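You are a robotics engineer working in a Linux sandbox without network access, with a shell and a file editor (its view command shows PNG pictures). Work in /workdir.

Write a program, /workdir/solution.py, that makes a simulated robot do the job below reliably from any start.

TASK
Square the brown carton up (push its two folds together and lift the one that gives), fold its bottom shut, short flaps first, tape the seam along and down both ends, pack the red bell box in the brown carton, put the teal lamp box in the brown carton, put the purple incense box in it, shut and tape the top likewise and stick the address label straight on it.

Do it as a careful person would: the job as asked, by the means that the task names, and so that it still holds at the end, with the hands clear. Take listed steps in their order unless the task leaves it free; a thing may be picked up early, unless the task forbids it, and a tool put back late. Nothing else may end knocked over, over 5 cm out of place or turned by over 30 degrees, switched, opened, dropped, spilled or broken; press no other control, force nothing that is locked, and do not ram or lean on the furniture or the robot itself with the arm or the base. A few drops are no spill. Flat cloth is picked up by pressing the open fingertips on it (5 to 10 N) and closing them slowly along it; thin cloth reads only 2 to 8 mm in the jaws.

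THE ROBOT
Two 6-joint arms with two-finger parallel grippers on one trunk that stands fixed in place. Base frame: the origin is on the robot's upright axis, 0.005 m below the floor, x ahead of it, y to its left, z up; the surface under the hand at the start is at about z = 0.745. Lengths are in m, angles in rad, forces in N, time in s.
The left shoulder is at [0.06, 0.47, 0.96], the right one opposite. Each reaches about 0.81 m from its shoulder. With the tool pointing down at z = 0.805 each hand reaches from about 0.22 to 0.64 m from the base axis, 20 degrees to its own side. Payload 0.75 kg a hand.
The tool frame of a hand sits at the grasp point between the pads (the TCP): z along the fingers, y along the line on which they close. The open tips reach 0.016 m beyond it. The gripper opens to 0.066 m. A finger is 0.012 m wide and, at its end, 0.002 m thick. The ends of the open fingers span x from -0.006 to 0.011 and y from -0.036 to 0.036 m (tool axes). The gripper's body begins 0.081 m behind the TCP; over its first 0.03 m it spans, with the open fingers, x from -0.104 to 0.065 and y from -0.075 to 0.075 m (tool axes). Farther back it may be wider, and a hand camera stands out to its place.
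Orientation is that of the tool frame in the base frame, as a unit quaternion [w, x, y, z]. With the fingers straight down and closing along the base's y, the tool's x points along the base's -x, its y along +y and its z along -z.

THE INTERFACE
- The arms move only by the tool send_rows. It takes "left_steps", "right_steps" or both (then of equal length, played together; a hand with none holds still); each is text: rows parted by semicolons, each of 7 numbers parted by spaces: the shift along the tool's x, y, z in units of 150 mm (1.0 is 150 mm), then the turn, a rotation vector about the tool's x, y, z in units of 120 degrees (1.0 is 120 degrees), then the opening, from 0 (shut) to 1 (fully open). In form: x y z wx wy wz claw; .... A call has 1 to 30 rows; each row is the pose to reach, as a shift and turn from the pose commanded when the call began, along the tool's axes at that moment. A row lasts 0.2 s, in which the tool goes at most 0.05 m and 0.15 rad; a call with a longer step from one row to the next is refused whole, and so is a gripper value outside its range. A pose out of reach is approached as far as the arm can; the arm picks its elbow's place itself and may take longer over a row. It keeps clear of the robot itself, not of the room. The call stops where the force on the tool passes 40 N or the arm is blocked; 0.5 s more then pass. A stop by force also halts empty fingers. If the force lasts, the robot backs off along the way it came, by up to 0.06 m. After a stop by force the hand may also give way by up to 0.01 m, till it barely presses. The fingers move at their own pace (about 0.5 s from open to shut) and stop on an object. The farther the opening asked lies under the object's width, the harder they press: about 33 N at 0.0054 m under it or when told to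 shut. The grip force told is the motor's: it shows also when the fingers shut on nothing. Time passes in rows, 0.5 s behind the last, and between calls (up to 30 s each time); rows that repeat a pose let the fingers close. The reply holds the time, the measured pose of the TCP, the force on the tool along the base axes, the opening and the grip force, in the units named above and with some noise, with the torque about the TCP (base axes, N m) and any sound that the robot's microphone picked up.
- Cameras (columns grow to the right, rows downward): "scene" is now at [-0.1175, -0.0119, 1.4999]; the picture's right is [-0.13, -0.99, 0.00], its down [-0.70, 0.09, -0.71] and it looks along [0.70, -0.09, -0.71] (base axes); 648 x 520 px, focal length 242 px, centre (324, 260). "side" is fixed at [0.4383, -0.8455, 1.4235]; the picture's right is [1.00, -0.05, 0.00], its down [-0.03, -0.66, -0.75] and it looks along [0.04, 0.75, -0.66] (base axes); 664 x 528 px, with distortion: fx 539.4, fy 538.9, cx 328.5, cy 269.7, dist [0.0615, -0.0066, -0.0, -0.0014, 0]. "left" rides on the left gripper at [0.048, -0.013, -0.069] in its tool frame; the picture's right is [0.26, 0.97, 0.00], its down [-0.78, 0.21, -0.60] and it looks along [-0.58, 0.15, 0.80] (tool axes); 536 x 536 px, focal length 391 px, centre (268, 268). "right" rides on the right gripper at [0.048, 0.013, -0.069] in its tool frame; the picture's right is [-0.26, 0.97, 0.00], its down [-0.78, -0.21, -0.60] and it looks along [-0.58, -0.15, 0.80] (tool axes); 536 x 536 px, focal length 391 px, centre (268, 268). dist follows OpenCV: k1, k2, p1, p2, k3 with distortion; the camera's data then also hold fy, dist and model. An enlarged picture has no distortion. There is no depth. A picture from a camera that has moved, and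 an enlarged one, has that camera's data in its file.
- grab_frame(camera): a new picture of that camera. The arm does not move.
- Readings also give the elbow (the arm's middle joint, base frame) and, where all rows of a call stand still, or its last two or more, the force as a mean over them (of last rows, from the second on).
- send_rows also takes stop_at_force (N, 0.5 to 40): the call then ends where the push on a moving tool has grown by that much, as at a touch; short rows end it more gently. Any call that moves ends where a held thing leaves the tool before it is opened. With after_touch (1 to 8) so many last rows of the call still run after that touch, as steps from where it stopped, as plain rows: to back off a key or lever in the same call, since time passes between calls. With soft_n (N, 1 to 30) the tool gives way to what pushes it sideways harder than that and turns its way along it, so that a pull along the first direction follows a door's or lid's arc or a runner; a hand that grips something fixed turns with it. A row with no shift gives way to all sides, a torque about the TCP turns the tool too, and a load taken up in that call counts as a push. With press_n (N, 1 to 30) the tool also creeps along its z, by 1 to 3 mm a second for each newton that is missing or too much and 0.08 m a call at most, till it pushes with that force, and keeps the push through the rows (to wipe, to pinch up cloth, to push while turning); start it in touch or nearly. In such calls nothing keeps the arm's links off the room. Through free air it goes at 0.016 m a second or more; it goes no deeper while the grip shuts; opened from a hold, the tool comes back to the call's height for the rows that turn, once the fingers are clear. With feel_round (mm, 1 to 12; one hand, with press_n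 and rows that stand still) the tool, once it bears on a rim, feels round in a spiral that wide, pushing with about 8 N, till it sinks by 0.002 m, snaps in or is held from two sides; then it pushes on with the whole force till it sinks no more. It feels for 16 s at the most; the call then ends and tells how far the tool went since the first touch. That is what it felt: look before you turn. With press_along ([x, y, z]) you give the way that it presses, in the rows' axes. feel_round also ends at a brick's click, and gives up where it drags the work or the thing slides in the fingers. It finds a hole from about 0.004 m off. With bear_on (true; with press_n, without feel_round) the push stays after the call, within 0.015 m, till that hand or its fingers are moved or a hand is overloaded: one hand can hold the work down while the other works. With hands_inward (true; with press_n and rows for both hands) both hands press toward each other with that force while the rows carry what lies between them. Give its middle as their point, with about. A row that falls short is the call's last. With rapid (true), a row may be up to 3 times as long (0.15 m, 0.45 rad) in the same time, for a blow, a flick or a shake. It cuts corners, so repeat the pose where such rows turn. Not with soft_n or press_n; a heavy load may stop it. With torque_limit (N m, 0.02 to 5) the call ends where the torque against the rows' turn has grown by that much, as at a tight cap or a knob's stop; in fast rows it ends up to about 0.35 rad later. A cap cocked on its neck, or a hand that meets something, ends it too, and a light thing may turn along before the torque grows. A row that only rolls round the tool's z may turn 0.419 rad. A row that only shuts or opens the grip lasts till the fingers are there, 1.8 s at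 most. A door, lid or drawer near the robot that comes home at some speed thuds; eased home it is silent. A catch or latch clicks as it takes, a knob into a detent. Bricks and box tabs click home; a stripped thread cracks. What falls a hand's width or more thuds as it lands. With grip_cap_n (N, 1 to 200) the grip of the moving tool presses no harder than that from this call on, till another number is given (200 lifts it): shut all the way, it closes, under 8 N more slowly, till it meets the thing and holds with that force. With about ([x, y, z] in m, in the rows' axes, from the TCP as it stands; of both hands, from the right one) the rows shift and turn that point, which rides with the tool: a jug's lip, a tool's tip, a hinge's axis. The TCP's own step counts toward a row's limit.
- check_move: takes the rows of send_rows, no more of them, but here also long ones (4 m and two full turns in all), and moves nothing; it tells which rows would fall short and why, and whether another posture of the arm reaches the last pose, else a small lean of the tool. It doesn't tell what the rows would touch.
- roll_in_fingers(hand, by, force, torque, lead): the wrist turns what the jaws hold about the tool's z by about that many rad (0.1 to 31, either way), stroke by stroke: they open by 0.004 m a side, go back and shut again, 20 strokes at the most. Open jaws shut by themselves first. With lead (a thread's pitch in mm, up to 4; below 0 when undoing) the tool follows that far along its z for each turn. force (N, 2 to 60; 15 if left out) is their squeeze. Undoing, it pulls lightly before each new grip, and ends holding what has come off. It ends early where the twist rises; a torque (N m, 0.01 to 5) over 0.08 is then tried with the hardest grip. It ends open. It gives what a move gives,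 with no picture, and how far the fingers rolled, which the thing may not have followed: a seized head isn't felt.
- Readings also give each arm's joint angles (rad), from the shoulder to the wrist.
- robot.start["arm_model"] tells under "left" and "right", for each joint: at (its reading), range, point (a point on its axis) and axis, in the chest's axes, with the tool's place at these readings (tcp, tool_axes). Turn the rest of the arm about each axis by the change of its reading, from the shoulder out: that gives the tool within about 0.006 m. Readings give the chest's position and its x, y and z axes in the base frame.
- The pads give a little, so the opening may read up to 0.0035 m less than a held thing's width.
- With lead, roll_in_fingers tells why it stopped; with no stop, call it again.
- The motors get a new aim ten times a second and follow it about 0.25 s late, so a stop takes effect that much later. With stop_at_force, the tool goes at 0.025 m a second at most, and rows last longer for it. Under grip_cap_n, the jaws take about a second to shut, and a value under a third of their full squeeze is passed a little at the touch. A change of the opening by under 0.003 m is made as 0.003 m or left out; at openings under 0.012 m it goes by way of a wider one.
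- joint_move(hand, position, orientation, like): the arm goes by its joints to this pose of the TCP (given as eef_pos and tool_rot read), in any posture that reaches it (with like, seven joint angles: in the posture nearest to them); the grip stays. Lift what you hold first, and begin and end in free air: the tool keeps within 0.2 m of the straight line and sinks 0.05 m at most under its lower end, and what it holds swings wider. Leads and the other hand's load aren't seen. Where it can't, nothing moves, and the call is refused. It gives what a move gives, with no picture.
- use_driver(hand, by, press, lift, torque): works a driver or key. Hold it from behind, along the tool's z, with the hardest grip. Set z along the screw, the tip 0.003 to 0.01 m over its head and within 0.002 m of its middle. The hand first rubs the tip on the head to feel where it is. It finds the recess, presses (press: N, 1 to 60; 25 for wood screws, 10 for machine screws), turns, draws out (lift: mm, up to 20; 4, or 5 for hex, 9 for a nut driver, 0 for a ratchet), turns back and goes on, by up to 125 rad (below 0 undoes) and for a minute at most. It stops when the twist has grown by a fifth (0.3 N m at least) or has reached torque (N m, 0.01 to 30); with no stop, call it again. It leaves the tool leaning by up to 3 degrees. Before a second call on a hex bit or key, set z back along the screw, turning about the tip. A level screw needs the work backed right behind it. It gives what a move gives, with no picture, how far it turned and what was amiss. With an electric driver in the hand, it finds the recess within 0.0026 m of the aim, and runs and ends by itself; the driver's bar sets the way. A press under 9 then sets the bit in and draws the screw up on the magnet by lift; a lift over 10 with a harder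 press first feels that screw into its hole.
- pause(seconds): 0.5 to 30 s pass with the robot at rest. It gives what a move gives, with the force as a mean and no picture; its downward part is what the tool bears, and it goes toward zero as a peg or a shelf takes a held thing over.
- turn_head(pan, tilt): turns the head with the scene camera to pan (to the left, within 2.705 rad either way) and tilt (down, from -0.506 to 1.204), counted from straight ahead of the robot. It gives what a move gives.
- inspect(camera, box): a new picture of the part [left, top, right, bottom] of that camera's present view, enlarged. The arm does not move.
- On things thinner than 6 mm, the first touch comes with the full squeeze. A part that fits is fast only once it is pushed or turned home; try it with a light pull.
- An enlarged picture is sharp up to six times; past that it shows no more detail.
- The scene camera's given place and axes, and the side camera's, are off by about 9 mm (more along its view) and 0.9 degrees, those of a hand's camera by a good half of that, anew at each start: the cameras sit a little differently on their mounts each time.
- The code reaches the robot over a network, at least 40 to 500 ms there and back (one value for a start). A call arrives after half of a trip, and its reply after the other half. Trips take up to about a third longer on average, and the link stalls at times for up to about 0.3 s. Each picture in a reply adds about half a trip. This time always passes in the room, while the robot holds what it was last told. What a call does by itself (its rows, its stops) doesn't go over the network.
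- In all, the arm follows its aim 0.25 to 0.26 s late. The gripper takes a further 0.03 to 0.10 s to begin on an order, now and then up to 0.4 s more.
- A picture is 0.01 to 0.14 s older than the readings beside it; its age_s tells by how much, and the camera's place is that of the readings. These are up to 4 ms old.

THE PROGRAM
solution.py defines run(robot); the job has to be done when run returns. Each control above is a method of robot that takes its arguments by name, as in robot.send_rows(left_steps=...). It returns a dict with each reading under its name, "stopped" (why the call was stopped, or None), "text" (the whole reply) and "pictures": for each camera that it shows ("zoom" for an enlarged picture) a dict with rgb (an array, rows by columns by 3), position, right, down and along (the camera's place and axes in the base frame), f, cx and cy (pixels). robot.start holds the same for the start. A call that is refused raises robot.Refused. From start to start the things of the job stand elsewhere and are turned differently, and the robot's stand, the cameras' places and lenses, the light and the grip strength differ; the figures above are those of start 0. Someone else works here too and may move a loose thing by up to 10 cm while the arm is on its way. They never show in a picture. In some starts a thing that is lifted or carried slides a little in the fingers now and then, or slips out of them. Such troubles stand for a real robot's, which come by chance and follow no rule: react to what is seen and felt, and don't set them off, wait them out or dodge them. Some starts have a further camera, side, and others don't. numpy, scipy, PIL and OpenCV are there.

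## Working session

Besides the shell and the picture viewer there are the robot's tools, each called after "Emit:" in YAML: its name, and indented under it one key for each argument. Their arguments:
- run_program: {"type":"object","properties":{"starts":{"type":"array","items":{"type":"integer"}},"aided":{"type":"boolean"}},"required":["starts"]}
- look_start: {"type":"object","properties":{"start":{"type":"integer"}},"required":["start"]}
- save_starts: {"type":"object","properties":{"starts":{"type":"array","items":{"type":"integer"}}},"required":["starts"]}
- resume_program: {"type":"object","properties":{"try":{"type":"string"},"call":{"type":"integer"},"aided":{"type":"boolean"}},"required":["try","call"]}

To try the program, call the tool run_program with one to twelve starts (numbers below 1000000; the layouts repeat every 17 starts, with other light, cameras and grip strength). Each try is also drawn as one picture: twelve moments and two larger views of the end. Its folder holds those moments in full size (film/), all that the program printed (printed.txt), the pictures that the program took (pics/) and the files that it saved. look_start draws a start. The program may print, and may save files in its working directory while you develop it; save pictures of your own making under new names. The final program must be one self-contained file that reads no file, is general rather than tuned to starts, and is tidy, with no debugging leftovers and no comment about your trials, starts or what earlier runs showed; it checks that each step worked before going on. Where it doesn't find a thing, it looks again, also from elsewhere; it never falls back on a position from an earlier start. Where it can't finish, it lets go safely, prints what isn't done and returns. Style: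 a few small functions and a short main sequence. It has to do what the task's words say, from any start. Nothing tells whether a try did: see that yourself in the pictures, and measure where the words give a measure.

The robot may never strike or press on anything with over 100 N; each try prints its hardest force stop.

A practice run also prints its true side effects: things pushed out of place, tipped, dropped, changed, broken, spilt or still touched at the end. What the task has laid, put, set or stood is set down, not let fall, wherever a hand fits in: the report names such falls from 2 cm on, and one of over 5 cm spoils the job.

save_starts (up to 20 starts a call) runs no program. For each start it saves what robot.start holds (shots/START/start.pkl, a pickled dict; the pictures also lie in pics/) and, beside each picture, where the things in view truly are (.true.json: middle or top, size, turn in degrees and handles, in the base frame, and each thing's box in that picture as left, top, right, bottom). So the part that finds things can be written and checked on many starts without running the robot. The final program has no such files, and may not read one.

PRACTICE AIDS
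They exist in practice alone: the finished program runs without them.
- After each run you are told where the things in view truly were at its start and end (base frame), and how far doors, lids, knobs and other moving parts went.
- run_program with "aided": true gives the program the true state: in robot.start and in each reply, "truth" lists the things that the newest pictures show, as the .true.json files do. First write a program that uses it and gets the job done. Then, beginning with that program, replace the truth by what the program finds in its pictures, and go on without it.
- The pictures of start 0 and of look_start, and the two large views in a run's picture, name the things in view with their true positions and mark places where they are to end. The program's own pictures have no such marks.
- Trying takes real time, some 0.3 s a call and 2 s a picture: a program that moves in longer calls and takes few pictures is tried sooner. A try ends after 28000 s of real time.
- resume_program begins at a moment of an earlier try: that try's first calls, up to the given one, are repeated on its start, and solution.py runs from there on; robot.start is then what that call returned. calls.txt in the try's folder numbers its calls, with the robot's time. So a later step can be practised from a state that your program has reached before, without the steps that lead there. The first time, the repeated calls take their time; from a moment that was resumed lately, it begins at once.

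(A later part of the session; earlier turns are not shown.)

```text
truly, at the start (base frame, m): brown carton middle [0.395, -0.15, 0.743], turned -69.0 degrees; red bell box middle [0.482, 0.181, 0.791], turned -88.0 degrees; brown carton inside top [0.354, -0.166, 0.83], turned -69.0 degrees; teal lamp box middle [0.485, 0.081, 0.783], turned -88.0 degrees; purple incense box middle [0.568, 0.133, 0.771], turned -88.0 degrees; address label middle [0.343, 0.127, 0.828], turned -88.0 degrees; brown carton front bottom flap middle [0.308, -0.184, 0.743], turned to 0.0 degrees (shut 90.0, open 0.0); brown carton left bottom flap middle [0.299, -0.15, 0.75], turned to 0.0 degrees (shut 90.0, open 0.0); brown carton left wall middle [0.382, -0.117, 0.75], turned to 2.0 degrees (shut 90.0, open 0.0); label feeder middle [0.369, 0.128, 0.791], turned -88.0 degrees; brown carton back bottom flap middle [0.369, -0.342, 0.753], turned to 0.0 degrees (shut 90.0, open 0.0); brown carton back wall middle [0.456, -0.308, 0.753], turned to 178.0 degrees (shut 90.0, open 0.0); brown carton left top flap middle [0.466, -0.085, 0.75], turned to 0.0 degrees (shut 90.0, open 0.0); brown carton front top flap middle [0.483, -0.116, 0.743], turned to 0.0 degrees (shut 90.0, open 0.0); brown carton back top flap middle [0.544, -0.275, 0.753], turned to 0.0 degrees (shut 90.0, open 0.0); order board middle [0.438, 0.13, 0.747], turned -88.0 degrees
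truly, at the end (base frame, m): brown carton middle [0.428, -0.203, 0.878], turned -61.0 degrees; red bell box middle [0.482, 0.181, 0.791], turned -88.0 degrees; brown carton inside top [0.505, -0.161, 0.92], turned -61.0 degrees; teal lamp box middle [0.492, 0.105, 0.783], turned -87.0 degrees; purple incense box middle [0.568, 0.133, 0.771], turned -88.0 degrees; address label middle [0.343, 0.127, 0.828], turned -88.0 degrees; brown carton right bottom flap middle [0.564, -0.264, 0.966], turned to -0.1 degrees (shut 90.0, open 0.0); brown carton front bottom flap middle [0.43, -0.202, 0.971], turned to 0.2 degrees (shut 90.0, open 0.0); brown carton right wall middle [0.562, -0.265, 0.876], turned to 91.6 degrees (shut 90.0, open 0.0); brown carton back bottom flap middle [0.578, -0.115, 0.967], turned to 3.0 degrees (shut 90.0, open 0.0); brown carton left bottom flap middle [0.445, -0.051, 0.966], turned to -1.4 degrees (shut 90.0, open 0.0); red tape gun middle [0.43, -0.55, 0.782], turned 12.0 degrees; brown carton back wall middle [0.578, -0.115, 0.874], turned to 88.4 degrees (shut 90.0, open 0.0); brown carton front top flap middle [0.428, -0.204, 0.784], turned to 1.6 degrees (shut 90.0, open 0.0); brown carton left wall middle [0.444, -0.052, 0.876], turned to 91.6 degrees (shut 90.0, open 0.0); tape gun board middle [0.466, -0.542, 0.747], turned -78.0 degrees
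truly, parts that move: brown carton front bottom flap turns from 90 (shut) to 0 (open) degrees: 0 at the start, 0 to 0.2 on the way, 0.2 at the end; brown carton left bottom flap turns from 90 (shut) to 0 (open) degrees: 0 at the start, -9.1 to 0 on the way, -1.4 at the end; brown carton left wall turns from 90 (shut) to 0 (open) degrees: 2 at the start, 2 to 135 on the way, 91.6 at the end; brown carton back bottom flap turns from 90 (shut) to 0 (open) degrees: 0 at the start, -9.8 to 15.8 on the way, 3 at the end; brown carton back wall turns from 90 (shut) to 0 (open) degrees: 178 at the start, 45 to 178 on the way, 88.4 at the end; brown carton left top flap turns from 90 (shut) to 0 (open) degrees: 0 at the start, 0 to 6.4 on the way, 1.2 at the end; brown carton front top flap turns from 90 (shut) to 0 (open) degrees: 0 at the start, 0 to 14.1 on the way, 1.6 at the end; brown carton back top flap turns from 90 (shut) to 0 (open) degrees: 0 at the start, -65.2 to 0 on the way, -31 at the end
Stopped: the left hand cannot reach its work. Not done: square it up, shut and tape its bottom, turn it over, pack the three boxes, shut and tape its top, stick the label on.

start 79: the program ran to its end; ended at 1773 s after 570 calls; force stops 0; side effects: none; picture: runs/110_start79/film.png
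truly, at the start (base frame, m): red bell box middle [0.55, 0.154, 0.786], turned -104.0 degrees; brown carton inside top [0.374, -0.105, 0.825], turned -114.0 degrees; teal lamp box middle [0.526, 0.057, 0.779], turned -104.0 degrees; purple incense box middle [0.62, 0.085, 0.767], turned -104.0 degrees; address label middle [0.402, 0.139, 0.824], turned -104.0 degrees; red tape gun middle [0.333, -0.532, 0.778], turned -13.0 degrees; tape gun board middle [0.351, -0.54, 0.743], turned -103.0 degrees; brown carton right top flap middle [0.414, -0.347, 0.742], turned to -0.0 degrees (shut 90.0, open 0.0); brown carton back top flap middle [0.432, -0.316, 0.748], turned to 0.0 degrees (shut 90.0, open 0.0); brown carton back wall middle [0.346, -0.278, 0.748], turned to 178.0 degrees (shut 90.0, open 0.0); brown carton back bottom flap middle [0.26, -0.24, 0.748], turned to 0.0 degrees (shut 90.0, open 0.0); brown carton front top flap middle [0.5, -0.161, 0.739], turned to 0.0 degrees (shut 90.0, open 0.0)
truly, at the end (base frame, m): brown carton middle [0.448, -0.095, 0.789], turned -69.0 degrees; red bell box middle [0.403, -0.058, 0.781], turned -68.0 degrees; brown carton inside top [0.367, -0.126, 0.745], turned -69.0 degrees; teal lamp box middle [0.423, -0.112, 0.77], turned -158.0 degrees; purple incense box middle [0.324, -0.111, 0.762], turned -67.0 degrees; address label middle [0.323, -0.135, 0.842], turned -159.0 degrees; brown carton right top flap middle [0.395, -0.202, 0.836], turned to 89.9 degrees (shut 90.0, open 0.0); lantern plinth middle [0.795, -0.35, 1.422], turned -104.0 degrees; brown carton right wall middle [0.411, -0.242, 0.789], turned to 88.3 degrees (shut 90.0, open 0.0); lantern parts board middle [0.825, -0.358, 1.358], turned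 -104.0 degrees; red tape gun middle [0.334, -0.52, 0.778], turned -1.0 degrees; brown carton back top flap middle [0.328, -0.146, 0.84], turned to 90.2 degrees (shut 90.0, open 0.0); brown carton front top flap middle [0.407, -0.11, 0.84], turned to 90.2 degrees (shut 90.0, open 0.0)
truly, parts that move: brown carton right top flap turns from 90 (shut) to 0 (open) degrees: -0 at the start, -0 to 151.7 on the way, 89.9 at the end; brown carton back top flap turns from 90 (shut) to 0 (open) degrees: 0 at the start, -0.5 to 90.3 on the way, 90.2 at the end; brown carton back wall turns from 90 (shut) to 0 (open) degrees: 178 at the start, 45 to 178 on the way, 91.7 at the end; brown carton back bottom flap turns from 90 (shut) to 0 (open) degrees: 0 at the start, -8.7 to 90.3 on the way, 90 at the end; brown carton front top flap turns from 90 (shut) to 0 (open) degrees: 0 at the start, -0.9 to 90.3 on the way, 90.2 at the end; brown carton left wall turns from 90 (shut) to 0 (open) degrees: 2 at the start, 2 to 135 on the way, 88.3 at the end; brown carton front bottom flap turns from 90 (shut) to 0 (open) degrees: 0 at the start, -0.7 to 90.3 on the way, 90 at the end; brown carton left bottom flap turns from 90 (shut) to 0 (open) degrees: 0 at the start, 0 to 105.1 on the way, 89.7 at the end
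The carton is packed, taped and labelled.

start 80: the program ran to its end; ended at 1738 s after 527 calls; force stops 0; side effects: none; picture: runs/110_start80/film.png
truly, at the start (base frame, m): brown carton middle [0.385, -0.217, 0.74], turned -91.0 degrees; red bell box middle [0.514, 0.124, 0.788], turned -99.0 degrees; brown carton inside top [0.341, -0.217, 0.827], turned -91.0 degrees; teal lamp box middle [0.497, 0.025, 0.78], turned -99.0 degrees; purple incense box middle [0.589, 0.061, 0.768], turned -99.0 degrees; address label middle [0.367, 0.098, 0.825], turned -99.0 degrees; brown carton back top flap middle [0.477, -0.388, 0.75], turned to 0.0 degrees (shut 90.0, open 0.0); brown carton back wall middle [0.383, -0.387, 0.75], turned to 178.0 degrees (shut 90.0, open 0.0); brown carton front top flap middle [0.479, -0.218, 0.74], turned to 0.0 degrees (shut 90.0, open 0.0); brown carton left top flap middle [0.476, -0.183, 0.747], turned to 0.0 degrees (shut 90.0, open 0.0); brown carton back bottom flap middle [0.29, -0.386, 0.75], turned to 0.0 degrees (shut 90.0, open 0.0); brown carton left wall middle [0.386, -0.182, 0.747], turned to 2.0 degrees (shut 90.0, open 0.0); brown carton front bottom flap middle [0.292, -0.216, 0.74], turned to 0.0 degrees (shut 90.0, open 0.0); brown carton left bottom flap middle [0.296, -0.181, 0.747], turned to 0.0 degrees (shut 90.0, open 0.0); red tape gun middle [0.343, -0.636, 0.779], turned -1.0 degrees; carton leaflet middle [0.804, -0.329, 0.871], turned -100.0 degrees
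truly, at the end (base frame, m): brown carton middle [0.478, -0.145, 0.791], turned -67.0 degrees; red bell box middle [0.43, -0.108, 0.783], turned -65.0 degrees; brown carton inside top [0.398, -0.18, 0.746], turned -67.0 degrees; teal lamp box middle [0.455, -0.166, 0.772], turned -157.0 degrees; purple incense box middle [0.355, -0.167, 0.763], turned -67.0 degrees; address label middle [0.359, -0.194, 0.843], turned -156.0 degrees; brown carton right top flap middle [0.429, -0.256, 0.836], turned to 91.4 degrees (shut 90.0, open 0.0); brown carton right wall middle [0.448, -0.295, 0.791], turned to 87.8 degrees (shut 90.0, open 0.0); brown carton back top flap middle [0.361, -0.203, 0.841], turned to 90.2 degrees (shut 90.0, open 0.0); lantern plinth middle [0.798, -0.359, 1.423], turned -99.0 degrees; brown carton front top flap middle [0.438, -0.162, 0.841], turned to 90.2 degrees (shut 90.0, open 0.0); lantern parts board middle [0.827, -0.364, 1.359], turned -99.0 degrees; brown carton back wall middle [0.321, -0.22, 0.791], turned to 92.2 degrees (shut 90.0, open 0.0); brown carton left top flap middle [0.37, -0.11, 0.837], turned to 90.0 degrees (shut 90.0, open 0.0)
truly, parts that move: brown carton back top flap turns from 90 (shut) to 0 (open) degrees: 0 at the start, -1.3 to 90.3 on the way, 90.2 at the end; brown carton back wall turns from 90 (shut) to 0 (open) degrees: 178 at the start, 45 to 178 on the way, 92.2 at the end; brown carton front top flap turns from 90 (shut) to 0 (open) degrees: 0 at the start, -1.8 to 90.3 on the way, 90.2 at the end; brown carton left top flap turns from 90 (shut) to 0 (open) degrees: 0 at the start, 0 to 100.4 on the way, 90 at the end; brown carton back bottom flap turns from 90 (shut) to 0 (open) degrees: 0 at the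 start, -2.8 to 90.3 on the way, 90 at the end; brown carton left wall turns from 90 (shut) to 0 (open) degrees: 2 at the start, 2 to 135 on the way, 87.8 at the end; brown carton front bottom flap turns from 90 (shut) to 0 (open) degrees: 0 at the start, -2 to 90.3 on the way, 90 at the end; brown carton left bottom flap turns from 90 (shut) to 0 (open) degrees: 0 at the start, -0.5 to 106 on the way, 89.7 at the end
The carton is packed, taped and labelled.

start 81: the program ran to its end; ended at 1663 s after 521 calls; force stops 1, the hardest at 40 N; side effects: none; picture: runs/110_start81/film.png
truly, at the start (base frame, m): brown carton middle [0.416, -0.18, 0.732], turned -91.0 degrees; red bell box middle [0.457, 0.137, 0.779], turned -89.0 degrees; brown carton inside top [0.371, -0.179, 0.818], turned -91.0 degrees; teal lamp box middle [0.459, 0.037, 0.772], turned -89.0 degrees; purple incense box middle [0.543, 0.088, 0.76], turned -89.0 degrees; address label middle [0.318, 0.085, 0.817], turned -89.0 degrees; brown carton left bottom flap middle [0.327, -0.142, 0.739], turned to 0.0 degrees (shut 90.0, open 0.0); label feeder middle [0.344, 0.085, 0.779], turned -89.0 degrees; brown carton front bottom flap middle [0.322, -0.177, 0.732], turned to 0.0 degrees (shut 90.0, open 0.0); brown carton left wall middle [0.417, -0.145, 0.739], turned to 2.0 degrees (shut 90.0, open 0.0); brown carton back bottom flap middle [0.318, -0.347, 0.742], turned to 0.0 degrees (shut 90.0, open 0.0); brown carton back wall middle [0.412, -0.35, 0.742], turned to 178.0 degrees (shut 90.0, open 0.0); brown carton left top flap middle [0.507, -0.147, 0.739], turned to 0.0 degrees (shut 90.0, open 0.0); brown carton front top flap middle [0.51, -0.182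, 0.732], turned to 0.0 degrees (shut 90.0, open 0.0); brown carton right bottom flap middle [0.321, -0.382, 0.735], turned to -0.0 degrees (shut 90.0, open 0.0); brown carton right wall middle [0.411, -0.385, 0.735], turned to 2.0 degrees (shut 90.0, open 0.0)
truly, at the end (base frame, m): brown carton middle [0.463, -0.167, 0.782], turned -69.0 degrees; red bell box middle [0.42, -0.132, 0.775], turned -67.0 degrees; brown carton inside top [0.382, -0.198, 0.738], turned -69.0 degrees; teal lamp box middle [0.439, -0.187, 0.763], turned -158.0 degrees; purple incense box middle [0.341, -0.186, 0.755], turned -68.0 degrees; address label middle [0.34, -0.207, 0.835], turned -158.0 degrees; brown carton right top flap middle [0.41, -0.275, 0.829], turned to 90.5 degrees (shut 90.0, open 0.0); brown carton right wall middle [0.427, -0.315, 0.782], turned to 87.8 degrees (shut 90.0, open 0.0); brown carton back top flap middle [0.344, -0.22, 0.833], turned to 90.2 degrees (shut 90.0, open 0.0); brown carton front top flap middle [0.423, -0.182, 0.833], turned to 90.2 degrees (shut 90.0, open 0.0); brown carton left top flap middle [0.356, -0.127, 0.829], turned to 89.9 degrees (shut 90.0, open 0.0); brown carton back wall middle [0.303, -0.235, 0.782], turned to 92.2 degrees (shut 90.0, open 0.0); lantern parts board middle [0.853, -0.288, 1.351], turned -89.0 degrees; brown carton right bottom flap middle [0.41, -0.275, 0.735], turned to 89.7 degrees (shut 90.0, open 0.0); red tape gun middle [0.39, -0.608, 0.771], turned 9.0 degrees
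truly, parts that move: brown carton left bottom flap turns from 90 (shut) to 0 (open) degrees: 0 at the start, 0 to 107 on the way, 89.7 at the end; brown carton front bottom flap turns from 90 (shut) to 0 (open) degrees: 0 at the start, -0.6 to 90.3 on the way, 90 at the end; brown carton left wall turns from 90 (shut) to 0 (open) degrees: 2 at the start, 2 to 135 on the way, 87.8 at the end; brown carton back bottom flap turns from 90 (shut) to 0 (open) degrees: 0 at the start, -2.2 to 90.3 on the way, 90 at the end; brown carton back wall turns from 90 (shut) to 0 (open) degrees: 178 at the start, 45 to 178 on the way, 92.2 at the end; brown carton left top flap turns from 90 (shut) to 0 (open) degrees: 0 at the start, 0 to 100.5 on the way, 89.9 at the end; brown carton front top flap turns from 90 (shut) to 0 (open) degrees: 0 at the start, -0.8 to 90.3 on the way, 90.2 at the end; brown carton right bottom flap turns from 90 (shut) to 0 (open) degrees: -0 at the start, -0 to 149.7 on the way, 89.7 at the end
The carton is packed, taped and labelled.

start 82: the program ran to its end; ended at 1832 s after 558 calls; force stops 0; side effects: none; picture: runs/110_start82/film.png
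truly, at the start (base frame, m): brown carton middle [0.45, -0.121, 0.737], turned -102.0 degrees; red bell box middle [0.581, 0.173, 0.784], turned -102.0 degrees; brown carton inside top [0.407, -0.111, 0.823], turned -102.0 degrees; teal lamp box middle [0.559, 0.076, 0.777], turned -102.0 degrees; purple incense box middle [0.653, 0.106, 0.765], turned -102.0 degrees; address label middle [0.433, 0.154, 0.822], turned -102.0 degrees; brown carton front bottom flap middle [0.359, -0.101, 0.737], turned to 0.0 degrees (shut 90.0, open 0.0); brown carton left bottom flap middle [0.37, -0.067, 0.744], turned to 0.0 degrees (shut 90.0, open 0.0); brown carton back bottom flap middle [0.323, -0.267, 0.747], turned to 0.0 degrees (shut 90.0, open 0.0); brown carton left wall middle [0.458, -0.086, 0.744], turned to 2.0 degrees (shut 90.0, open 0.0); brown carton back wall middle [0.414, -0.287, 0.747], turned to 178.0 degrees (shut 90.0, open 0.0); brown carton left top flap middle [0.546, -0.105, 0.744], turned to 0.0 degrees (shut 90.0, open 0.0); brown carton front top flap middle [0.542, -0.141, 0.737], turned to 0.0 degrees (shut 90.0, open 0.0); brown carton back top flap middle [0.506, -0.307, 0.747], turned to 0.0 degrees (shut 90.0, open 0.0); label feeder middle [0.459, 0.149, 0.784], turned -102.0 degrees; order board middle [0.526, 0.134, 0.741], turned -102.0 degrees
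truly, at the end (base frame, m): brown carton middle [0.482, -0.071, 0.787], turned -65.0 degrees; red bell box middle [0.437, -0.039, 0.78], turned -66.0 degrees; brown carton inside top [0.404, -0.108, 0.743], turned -65.0 degrees; teal lamp box middle [0.459, -0.094, 0.768], turned -153.0 degrees; purple incense box middle [0.361, -0.1, 0.76], turned -65.0 degrees; address label middle [0.361, -0.121, 0.84], turned -154.0 degrees; brown carton right top flap middle [0.437, -0.183, 0.834], turned to 90.8 degrees (shut 90.0, open 0.0); brown carton right wall middle [0.457, -0.221, 0.787], turned to 88.0 degrees (shut 90.0, open 0.0); red tape gun middle [0.345, -0.522, 0.776], turned -1.0 degrees; brown carton back top flap middle [0.367, -0.132, 0.838], turned to 90.2 degrees (shut 90.0, open 0.0); lantern plinth middle [0.841, -0.323, 1.42], turned -102.0 degrees; brown carton front top flap middle [0.443, -0.09, 0.838], turned to 90.2 degrees (shut 90.0, open 0.0); label feeder middle [0.459, 0.148, 0.784], turned -102.0 degrees; tape gun board middle [0.38, -0.54, 0.741], turned -102.0 degrees
truly, parts that move: brown carton front bottom flap turns from 90 (shut) to 0 (open) degrees: 0 at the start, -0.1 to 90.3 on the way, 90 at the end; brown carton left bottom flap turns from 90 (shut) to 0 (open) degrees: 0 at the start, 0 to 107.7 on the way, 89.7 at the end; brown carton back bottom flap turns from 90 (shut) to 0 (open) degrees: 0 at the start, -0.8 to 90.3 on the way, 90 at the end; brown carton left wall turns from 90 (shut) to 0 (open) degrees: 2 at the start, 2 to 135 on the way, 88 at the end; brown carton back wall turns from 90 (shut) to 0 (open) degrees: 178 at the start, 45 to 178 on the way, 92 at the end; brown carton left top flap turns from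 90 (shut) to 0 (open) degrees: 0 at the start, -0.2 to 100.4 on the way, 89.9 at the end; brown carton front top flap turns from 90 (shut) to 0 (open) degrees: 0 at the start, -0.7 to 90.3 on the way, 90.2 at the end; brown carton back top flap turns from 90 (shut) to 0 (open) degrees: 0 at the start, -1 to 90.3 on the way, 90.2 at the end
The carton is packed, taped and labelled.

start 83: the program ran to its end; ended at 1683 s after 544 calls; force stops 0; side effects: none; picture: runs/110_start83/film.png
truly, at the start (base frame, m): brown carton middle [0.471, -0.164, 0.742], turned -88.0 degrees; red bell box middle [0.524, 0.153, 0.79], turned -88.0 degrees; brown carton inside top [0.426, -0.166, 0.829], turned -88.0 degrees; teal lamp box middle [0.528, 0.053, 0.782], turned -88.0 degrees; purple incense box middle [0.611, 0.106, 0.77], turned -88.0 degrees; address label middle [0.386, 0.098, 0.827], turned -88.0 degrees; brown carton left bottom flap middle [0.38, -0.132, 0.749], turned to 0.0 degrees (shut 90.0, open 0.0); brown carton front bottom flap middle [0.377, -0.168, 0.742], turned to 0.0 degrees (shut 90.0, open 0.0); brown carton left wall middle [0.47, -0.129, 0.749], turned to 2.0 degrees (shut 90.0, open 0.0); label feeder middle [0.412, 0.099, 0.79], turned -88.0 degrees; brown carton back bottom flap middle [0.384, -0.337, 0.752], turned to 0.0 degrees (shut 90.0, open 0.0); brown carton left top flap middle [0.559, -0.126, 0.749], turned to 0.0 degrees (shut 90.0, open 0.0); brown carton back wall middle [0.477, -0.334, 0.752], turned to 178.0 degrees (shut 90.0, open 0.0)
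truly, at the end (base frame, m): brown carton middle [0.483, -0.163, 0.793], turned -69.0 degrees; red bell box middle [0.44, -0.124, 0.785], turned -69.0 degrees; brown carton inside top [0.402, -0.194, 0.748], turned -69.0 degrees; teal lamp box middle [0.459, -0.179, 0.774], turned -160.0 degrees; purple incense box middle [0.36, -0.179, 0.765], turned -71.0 degrees; address label middle [0.36, -0.202, 0.845], turned -159.0 degrees; brown carton right top flap middle [0.43, -0.27, 0.838], turned to 92.2 degrees (shut 90.0, open 0.0); brown carton back top flap middle [0.363, -0.214, 0.843], turned to 90.2 degrees (shut 90.0, open 0.0); brown carton right wall middle [0.446, -0.31, 0.793], turned to 88.2 degrees (shut 90.0, open 0.0); brown carton front top flap middle [0.443, -0.179, 0.843], turned to 90.2 degrees (shut 90.0, open 0.0); brown carton back wall middle [0.323, -0.23, 0.793], turned to 91.8 degrees (shut 90.0, open 0.0); brown carton left top flap middle [0.376, -0.122, 0.84], turned to 89.9 degrees (shut 90.0, open 0.0); red tape gun middle [0.482, -0.596, 0.781], turned 2.0 degrees
truly, parts that move: brown carton left bottom flap turns from 90 (shut) to 0 (open) degrees: 0 at the start, 0 to 108.1 on the way, 89.7 at the end; brown carton front bottom flap turns from 90 (shut) to 0 (open) degrees: 0 at the start, -1.5 to 90.3 on the way, 90 at the end; brown carton left wall turns from 90 (shut) to 0 (open) degrees: 2 at the start, 2 to 135 on the way, 88.2 at the end; brown carton back bottom flap turns from 90 (shut) to 0 (open) degrees: 0 at the start, -2.6 to 90.3 on the way, 90 at the end; brown carton left top flap turns from 90 (shut) to 0 (open) degrees: 0 at the start, -1.4 to 100.5 on the way, 89.9 at the end; brown carton back wall turns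 from 90 (shut) to 0 (open) degrees: 178 at the start, 45 to 178 on the way, 91.8 at the end; brown carton back top flap turns from 90 (shut) to 0 (open) degrees: 0 at the start, -3 to 90.3 on the way, 90.2 at the end; brown carton right bottom flap turns from 90 (shut) to 0 (open) degrees: -0 at the start, -0 to 152.1 on the way, 89.7 at the end
The carton is packed, taped and labelled.

start 84: the program ran to its end; ended at 1600 s after 530 calls; force stops 3, the hardest at 46 N; side effects: none; picture: runs/110_start84/film.png
truly, at the start (base frame, m): brown carton middle [0.333, -0.19, 0.742], turned -94.0 degrees; red bell box middle [0.463, 0.121, 0.79], turned -95.0 degrees; brown carton inside top [0.289, -0.187, 0.829], turned -94.0 degrees; teal lamp box middle [0.456, 0.021, 0.782], turned -95.0 degrees; purple incense box middle [0.544, 0.065, 0.77], turned -95.0 degrees; address label middle [0.32, 0.082, 0.828], turned -95.0 degrees; label feeder middle [0.346, 0.08, 0.79], turned -95.0 degrees; brown carton back top flap middle [0.415, -0.367, 0.752], turned to 0.0 degrees (shut 90.0, open 0.0); brown carton back wall middle [0.321, -0.36, 0.752], turned to 178.0 degrees (shut 90.0, open 0.0); brown carton front top flap middle [0.427, -0.197, 0.742], turned to 0.0 degrees (shut 90.0, open 0.0); order board middle [0.415, 0.075, 0.746], turned -95.0 degrees; brown carton right top flap middle [0.408, -0.401, 0.745], turned to -0.0 degrees (shut 90.0, open 0.0); brown carton left top flap middle [0.426, -0.162, 0.749], turned to 0.0 degrees (shut 90.0, open 0.0); brown carton right wall middle [0.318, -0.395, 0.745], turned to 2.0 degrees (shut 90.0, open 0.0); brown carton left wall middle [0.336, -0.155, 0.749], turned to 2.0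 degrees (shut 90.0, open 0.0); brown carton back bottom flap middle [0.227, -0.353, 0.752], turned to 0.0 degrees (shut 90.0, open 0.0)
truly, at the end (base frame, m): brown carton middle [0.433, -0.159, 0.793], turned -60.0 degrees; red bell box middle [0.382, -0.126, 0.785], turned -59.0 degrees; brown carton inside top [0.358, -0.203, 0.748], turned -60.0 degrees; teal lamp box middle [0.412, -0.18, 0.774], turned -151.0 degrees; purple incense box middle [0.313, -0.195, 0.765], turned -61.0 degrees; address label middle [0.32, 0.082, 0.828], turned -95.0 degrees; brown carton right top flap middle [0.398, -0.273, 0.84], turned to 90.0 degrees (shut 90.0, open 0.0); brown carton right wall middle [0.42, -0.31, 0.793], turned to 88.4 degrees (shut 90.0, open 0.0); brown carton back top flap middle [0.323, -0.229, 0.843], turned to 90.2 degrees (shut 90.0, open 0.0); brown carton front top flap middle [0.396, -0.181, 0.843], turned to 90.2 degrees (shut 90.0, open 0.0); lantern plinth middle [0.788, -0.336, 1.425], turned -95.0 degrees; lantern parts board middle [0.818, -0.338, 1.361], turned -95.0 degrees; brown carton back wall middle [0.285, -0.25, 0.793], turned to 91.6 degrees (shut 90.0, open 0.0); brown carton left top flap middle [0.32, -0.136, 0.84], turned to 90.0 degrees (shut 90.0, open 0.0); brown carton right bottom flap middle [0.398, -0.273, 0.746], turned to 89.7 degrees (shut 90.0, open 0.0)
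truly, parts that move: brown carton back top flap turns from 90 (shut) to 0 (open) degrees: 0 at the start, -0.8 to 90.3 on the way, 90.2 at the end; brown carton back wall turns from 90 (shut) to 0 (open) degrees: 178 at the start, 45 to 178 on the way, 91.6 at the end; brown carton front top flap turns from 90 (shut) to 0 (open) degrees: 0 at the start, -0.8 to 90.3 on the way, 90.2 at the end; brown carton right top flap turns from 90 (shut) to 0 (open) degrees: -0 at the start, -0 to 149.6 on the way, 90 at the end; brown carton left top flap turns from 90 (shut) to 0 (open) degrees: 0 at the start, -0.4 to 100.6 on the way, 90 at the end; brown carton right wall turns from 90 (shut) to 0 (open) degrees: 2 at the start, 2 to 135 on the way, 88.4 at the end; brown carton left wall turns from 90 (shut) to 0 (open) degrees: 2 at the start, 2 to 135 on the way, 88.4 at the end; brown carton back bottom flap turns from 90 (shut) to 0 (open) degrees: 0 at the start, -3.4 to 90.3 on the way, 90 at the end
Stopped: a hand was stopped on its way. Not done: shut and tape its top, stick the label on.

start 85: the program ran to its end; ended at 1718 s after 535 calls; force stops 0; side effects: none; picture: runs/110_start85/film.png
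truly, at the start (base frame, m): red bell box middle [0.431, 0.189, 0.792], turned -82.0 degrees; brown carton inside top [0.367, -0.138, 0.831], turned -82.0 degrees; teal lamp box middle [0.445, 0.09, 0.784], turned -82.0 degrees; purple incense box middle [0.522, 0.151, 0.772], turned -82.0 degrees; address label middle [0.3, 0.12, 0.829], turned -82.0 degrees; label feeder middle [0.325, 0.124, 0.792], turned -82.0 degrees; order board middle [0.394, 0.133, 0.748], turned -82.0 degrees; brown carton back wall middle [0.435, -0.3, 0.754], turned to 178.0 degrees (shut 90.0, open 0.0); brown carton back bottom flap middle [0.342, -0.313, 0.754], turned to 0.0 degrees (shut 90.0, open 0.0); brown carton front bottom flap middle [0.318, -0.145, 0.744], turned to 0.0 degrees (shut 90.0, open 0.0); brown carton left wall middle [0.406, -0.097, 0.751], turned to 2.0 degrees (shut 90.0, open 0.0); brown carton left bottom flap middle [0.317, -0.11, 0.751], turned to 0.0 degrees (shut 90.0, open 0.0); brown carton right wall middle [0.44, -0.335, 0.747], turned to 2.0 degrees (shut 90.0, open 0.0); brown carton right bottom flap middle [0.351, -0.348, 0.747], turned to -0.0 degrees (shut 90.0, open 0.0); brown carton back top flap middle [0.528, -0.287, 0.754], turned to 0.0 degrees (shut 90.0, open 0.0); brown carton front top flap middle [0.504, -0.119, 0.744], turned to 0.0 degrees (shut 90.0, open 0.0)
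truly, at the end (base frame, m): brown carton middle [0.46, -0.144, 0.794], turned -78.0 degrees; red bell box middle [0.423, -0.098, 0.787], turned -78.0 degrees; brown carton inside top [0.375, -0.161, 0.75], turned -78.0 degrees; teal lamp box middle [0.434, -0.157, 0.776], turned -168.0 degrees; purple incense box middle [0.336, -0.14, 0.767], turned -78.0 degrees; address label middle [0.331, -0.161, 0.847], turned -168.0 degrees; brown carton right top flap middle [0.39, -0.241, 0.841], turned to 90.8 degrees (shut 90.0, open 0.0); brown carton right wall middle [0.4, -0.283, 0.794], turned to 88.3 degrees (shut 90.0, open 0.0); brown carton front top flap middle [0.418, -0.153, 0.845], turned to 90.2 degrees (shut 90.0, open 0.0); brown carton back top flap middle [0.333, -0.175, 0.845], turned to 90.3 degrees (shut 90.0, open 0.0); red tape gun middle [0.46, -0.559, 0.783], turned 8.0 degrees; tape gun board middle [0.49, -0.55, 0.748], turned -82.0 degrees; brown carton right bottom flap middle [0.39, -0.241, 0.748], turned to 89.7 degrees (shut 90.0, open 0.0)
truly, parts that move: brown carton back wall turns from 90 (shut) to 0 (open) degrees: 178 at the start, 45 to 178 on the way, 91.7 at the end; brown carton back bottom flap turns from 90 (shut) to 0 (open) degrees: 0 at the start, -1.8 to 90.3 on the way, 90 at the end; brown carton front bottom flap turns from 90 (shut) to 0 (open) degrees: 0 at the start, -0.8 to 90.3 on the way, 90 at the end; brown carton left wall turns from 90 (shut) to 0 (open) degrees: 2 at the start, 2 to 135 on the way, 88.3 at the end; brown carton left bottom flap turns from 90 (shut) to 0 (open) degrees: 0 at the start, 0 to 106.2 on the way, 89.7 at the end; brown carton right wall turns from 90 (shut) to 0 (open) degrees: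 2 at the start, 2 to 135 on the way, 88.3 at the end; brown carton right bottom flap turns from 90 (shut) to 0 (open) degrees: -0 at the start, -0 to 151.3 on the way, 89.7 at the end; brown carton back top flap turns from 90 (shut) to 0 (open) degrees: 0 at the start, -1.3 to 90.3 on the way, 90.3 at the end
The carton is packed, taped and labelled.

start 86: the program ran to its end; ended at 1648 s after 513 calls; force stops 0; side effects: none; picture: runs/110_start86/film.png
truly, at the start (base frame, m): brown carton middle [0.416, -0.099, 0.75], turned -95.0 degrees; red bell box middle [0.521, 0.23, 0.798], turned -94.0 degrees; brown carton inside top [0.371, -0.095, 0.837], turned -95.0 degrees; teal lamp box middle [0.514, 0.131, 0.79], turned -94.0 degrees; purple incense box middle [0.603, 0.175, 0.778], turned -94.0 degrees; address label middle [0.378, 0.19, 0.835], turned -94.0 degrees; label feeder middle [0.404, 0.189, 0.798], turned -94.0 degrees; brown carton left bottom flap middle [0.329, -0.057, 0.757], turned to 0.0 degrees (shut 90.0, open 0.0); brown carton front bottom flap middle [0.322, -0.091, 0.75], turned to 0.0 degrees (shut 90.0, open 0.0); brown carton left wall middle [0.418, -0.064, 0.757], turned to 2.0 degrees (shut 90.0, open 0.0); brown carton back bottom flap middle [0.309, -0.261, 0.76], turned to 0.0 degrees (shut 90.0, open 0.0); brown carton left top flap middle [0.508, -0.071, 0.757], turned to 0.0 degrees (shut 90.0, open 0.0); brown carton back wall middle [0.402, -0.268, 0.76], turned to 178.0 degrees (shut 90.0, open 0.0); brown carton front top flap middle [0.509, -0.106, 0.75], turned to 0.0 degrees (shut 90.0, open 0.0); order board middle [0.473, 0.184, 0.754], turned -94.0 degrees; brown carton right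 bottom flap middle [0.31, -0.296, 0.753], turned to -0.0 degrees (shut 90.0, open 0.0)
truly, at the end (base frame, m): brown carton middle [0.457, -0.058, 0.801], turned -62.0 degrees; red bell box middle [0.412, -0.03, 0.793], turned -62.0 degrees; brown carton inside top [0.381, -0.099, 0.756], turned -62.0 degrees; teal lamp box middle [0.433, -0.081, 0.782], turned -150.0 degrees; purple incense box middle [0.338, -0.091, 0.773], turned -61.0 degrees; address label middle [0.336, -0.114, 0.853], turned -151.0 degrees; brown carton right top flap middle [0.417, -0.172, 0.846], turned to 91.7 degrees (shut 90.0, open 0.0); red tape gun middle [0.41, -0.509, 0.789], turned 3.0 degrees; brown carton right wall middle [0.439, -0.209, 0.801], turned to 87.7 degrees (shut 90.0, open 0.0); label feeder middle [0.404, 0.188, 0.798], turned -94.0 degrees; tape gun board middle [0.434, -0.506, 0.754], turned -87.0 degrees; brown carton back top flap middle [0.345, -0.125, 0.851], turned to 90.2 degrees (shut 90.0, open 0.0); brown carton front top flap middle [0.419, -0.078, 0.851], turned to 90.2 degrees (shut 90.0, open 0.0)
truly, parts that move: brown carton left bottom flap turns from 90 (shut) to 0 (open) degrees: 0 at the start, 0 to 107.6 on the way, 89.7 at the end; brown carton front bottom flap turns from 90 (shut) to 0 (open) degrees: 0 at the start, -1 to 90.3 on the way, 90 at the end; brown carton left wall turns from 90 (shut) to 0 (open) degrees: 2 at the start, 2 to 135 on the way, 87.7 at the end; brown carton back bottom flap turns from 90 (shut) to 0 (open) degrees: 0 at the start, -14 to 90.3 on the way, 90 at the end; brown carton left top flap turns from 90 (shut) to 0 (open) degrees: 0 at the start, 0 to 100.5 on the way, 89.9 at the end; brown carton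 back wall turns from 90 (shut) to 0 (open) degrees: 178 at the start, 45 to 178 on the way, 92.3 at the end; brown carton front top flap turns from 90 (shut) to 0 (open) degrees: 0 at the start, -0.5 to 90.3 on the way, 90.2 at the end; brown carton right bottom flap turns from 90 (shut) to 0 (open) degrees: -0 at the start, -0 to 149.9 on the way, 89.7 at the end
The carton is packed, taped and labelled.
```

```bash
cd /workdir && cp final.py final_v2.py; ls runs/110_start77; tail -12 runs/110_start77/calls.txt | cut -c1-200; echo; tail -25 runs/110_start78/calls.txt | cut -c1-200; echo; tail -22 runs/110_start84/calls.txt | cut -c1-200
```

```text
calls.txt
film
film.png
pics
printed.txt
solution.py
319 1009.7 s send_rows
320 1010.5 s joint_move
321 1015.9 s send_rows
322 1016.9 s send_rows
323 1019.2 s send_rows
324 1021.2 s send_rows
325 1023.0 s send_rows
326 1023.8 s joint_move
327 1024.8 s send_rows
328 1026.8 s send_rows
329 1032.5 s send_rows
330 1033.3 s joint_move

116 457.9 s inspect
117 462.7 s send_rows
118 477.3 s send_rows
119 483.9 s send_rows
120 486.1 s send_rows
121 486.9 s joint_move
122 490.5 s send_rows
123 491.7 s send_rows
124 498.3 s send_rows
125 501.3 s send_rows
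126 502.4 s send_rows
127 505.0 s send_rows
128 511.6 s send_rows
129 513.3 s send_rows
130 514.0 s joint_move
131 514.1 s inspect
132 515.3 s inspect
133 525.4 s send_rows
134 526.4 s send_rows
135 528.4 s send_rows
136 530.1 s send_rows
137 530.9 s joint_move
138 532.8 s send_rows
139 534.6 s send_rows
140 535.4 s joint_move

509 1552.6 s inspect
510 1561.2 s send_rows
511 1561.9 s joint_move
512 1563.6 s send_rows
513 1564.4 s joint_move
514 1565.5 s joint_move
515 1566.6 s send_rows
516 1567.4 s joint_move
517 1568.1 s joint_move
518 1569.5 s send_rows
519 1570.2 s joint_move
520 1575.6 s send_rows
521 1576.8 s send_rows
522 1579.1 s send_rows
523 1580.8 s send_rows
524 1587.4 s send_rows
525 1589.9 s send_rows
526 1590.6 s joint_move
527 1591.6 s send_rows
528 1593.5 s send_rows
529 1599.1 s send_rows
530 1599.8 s joint_move
```

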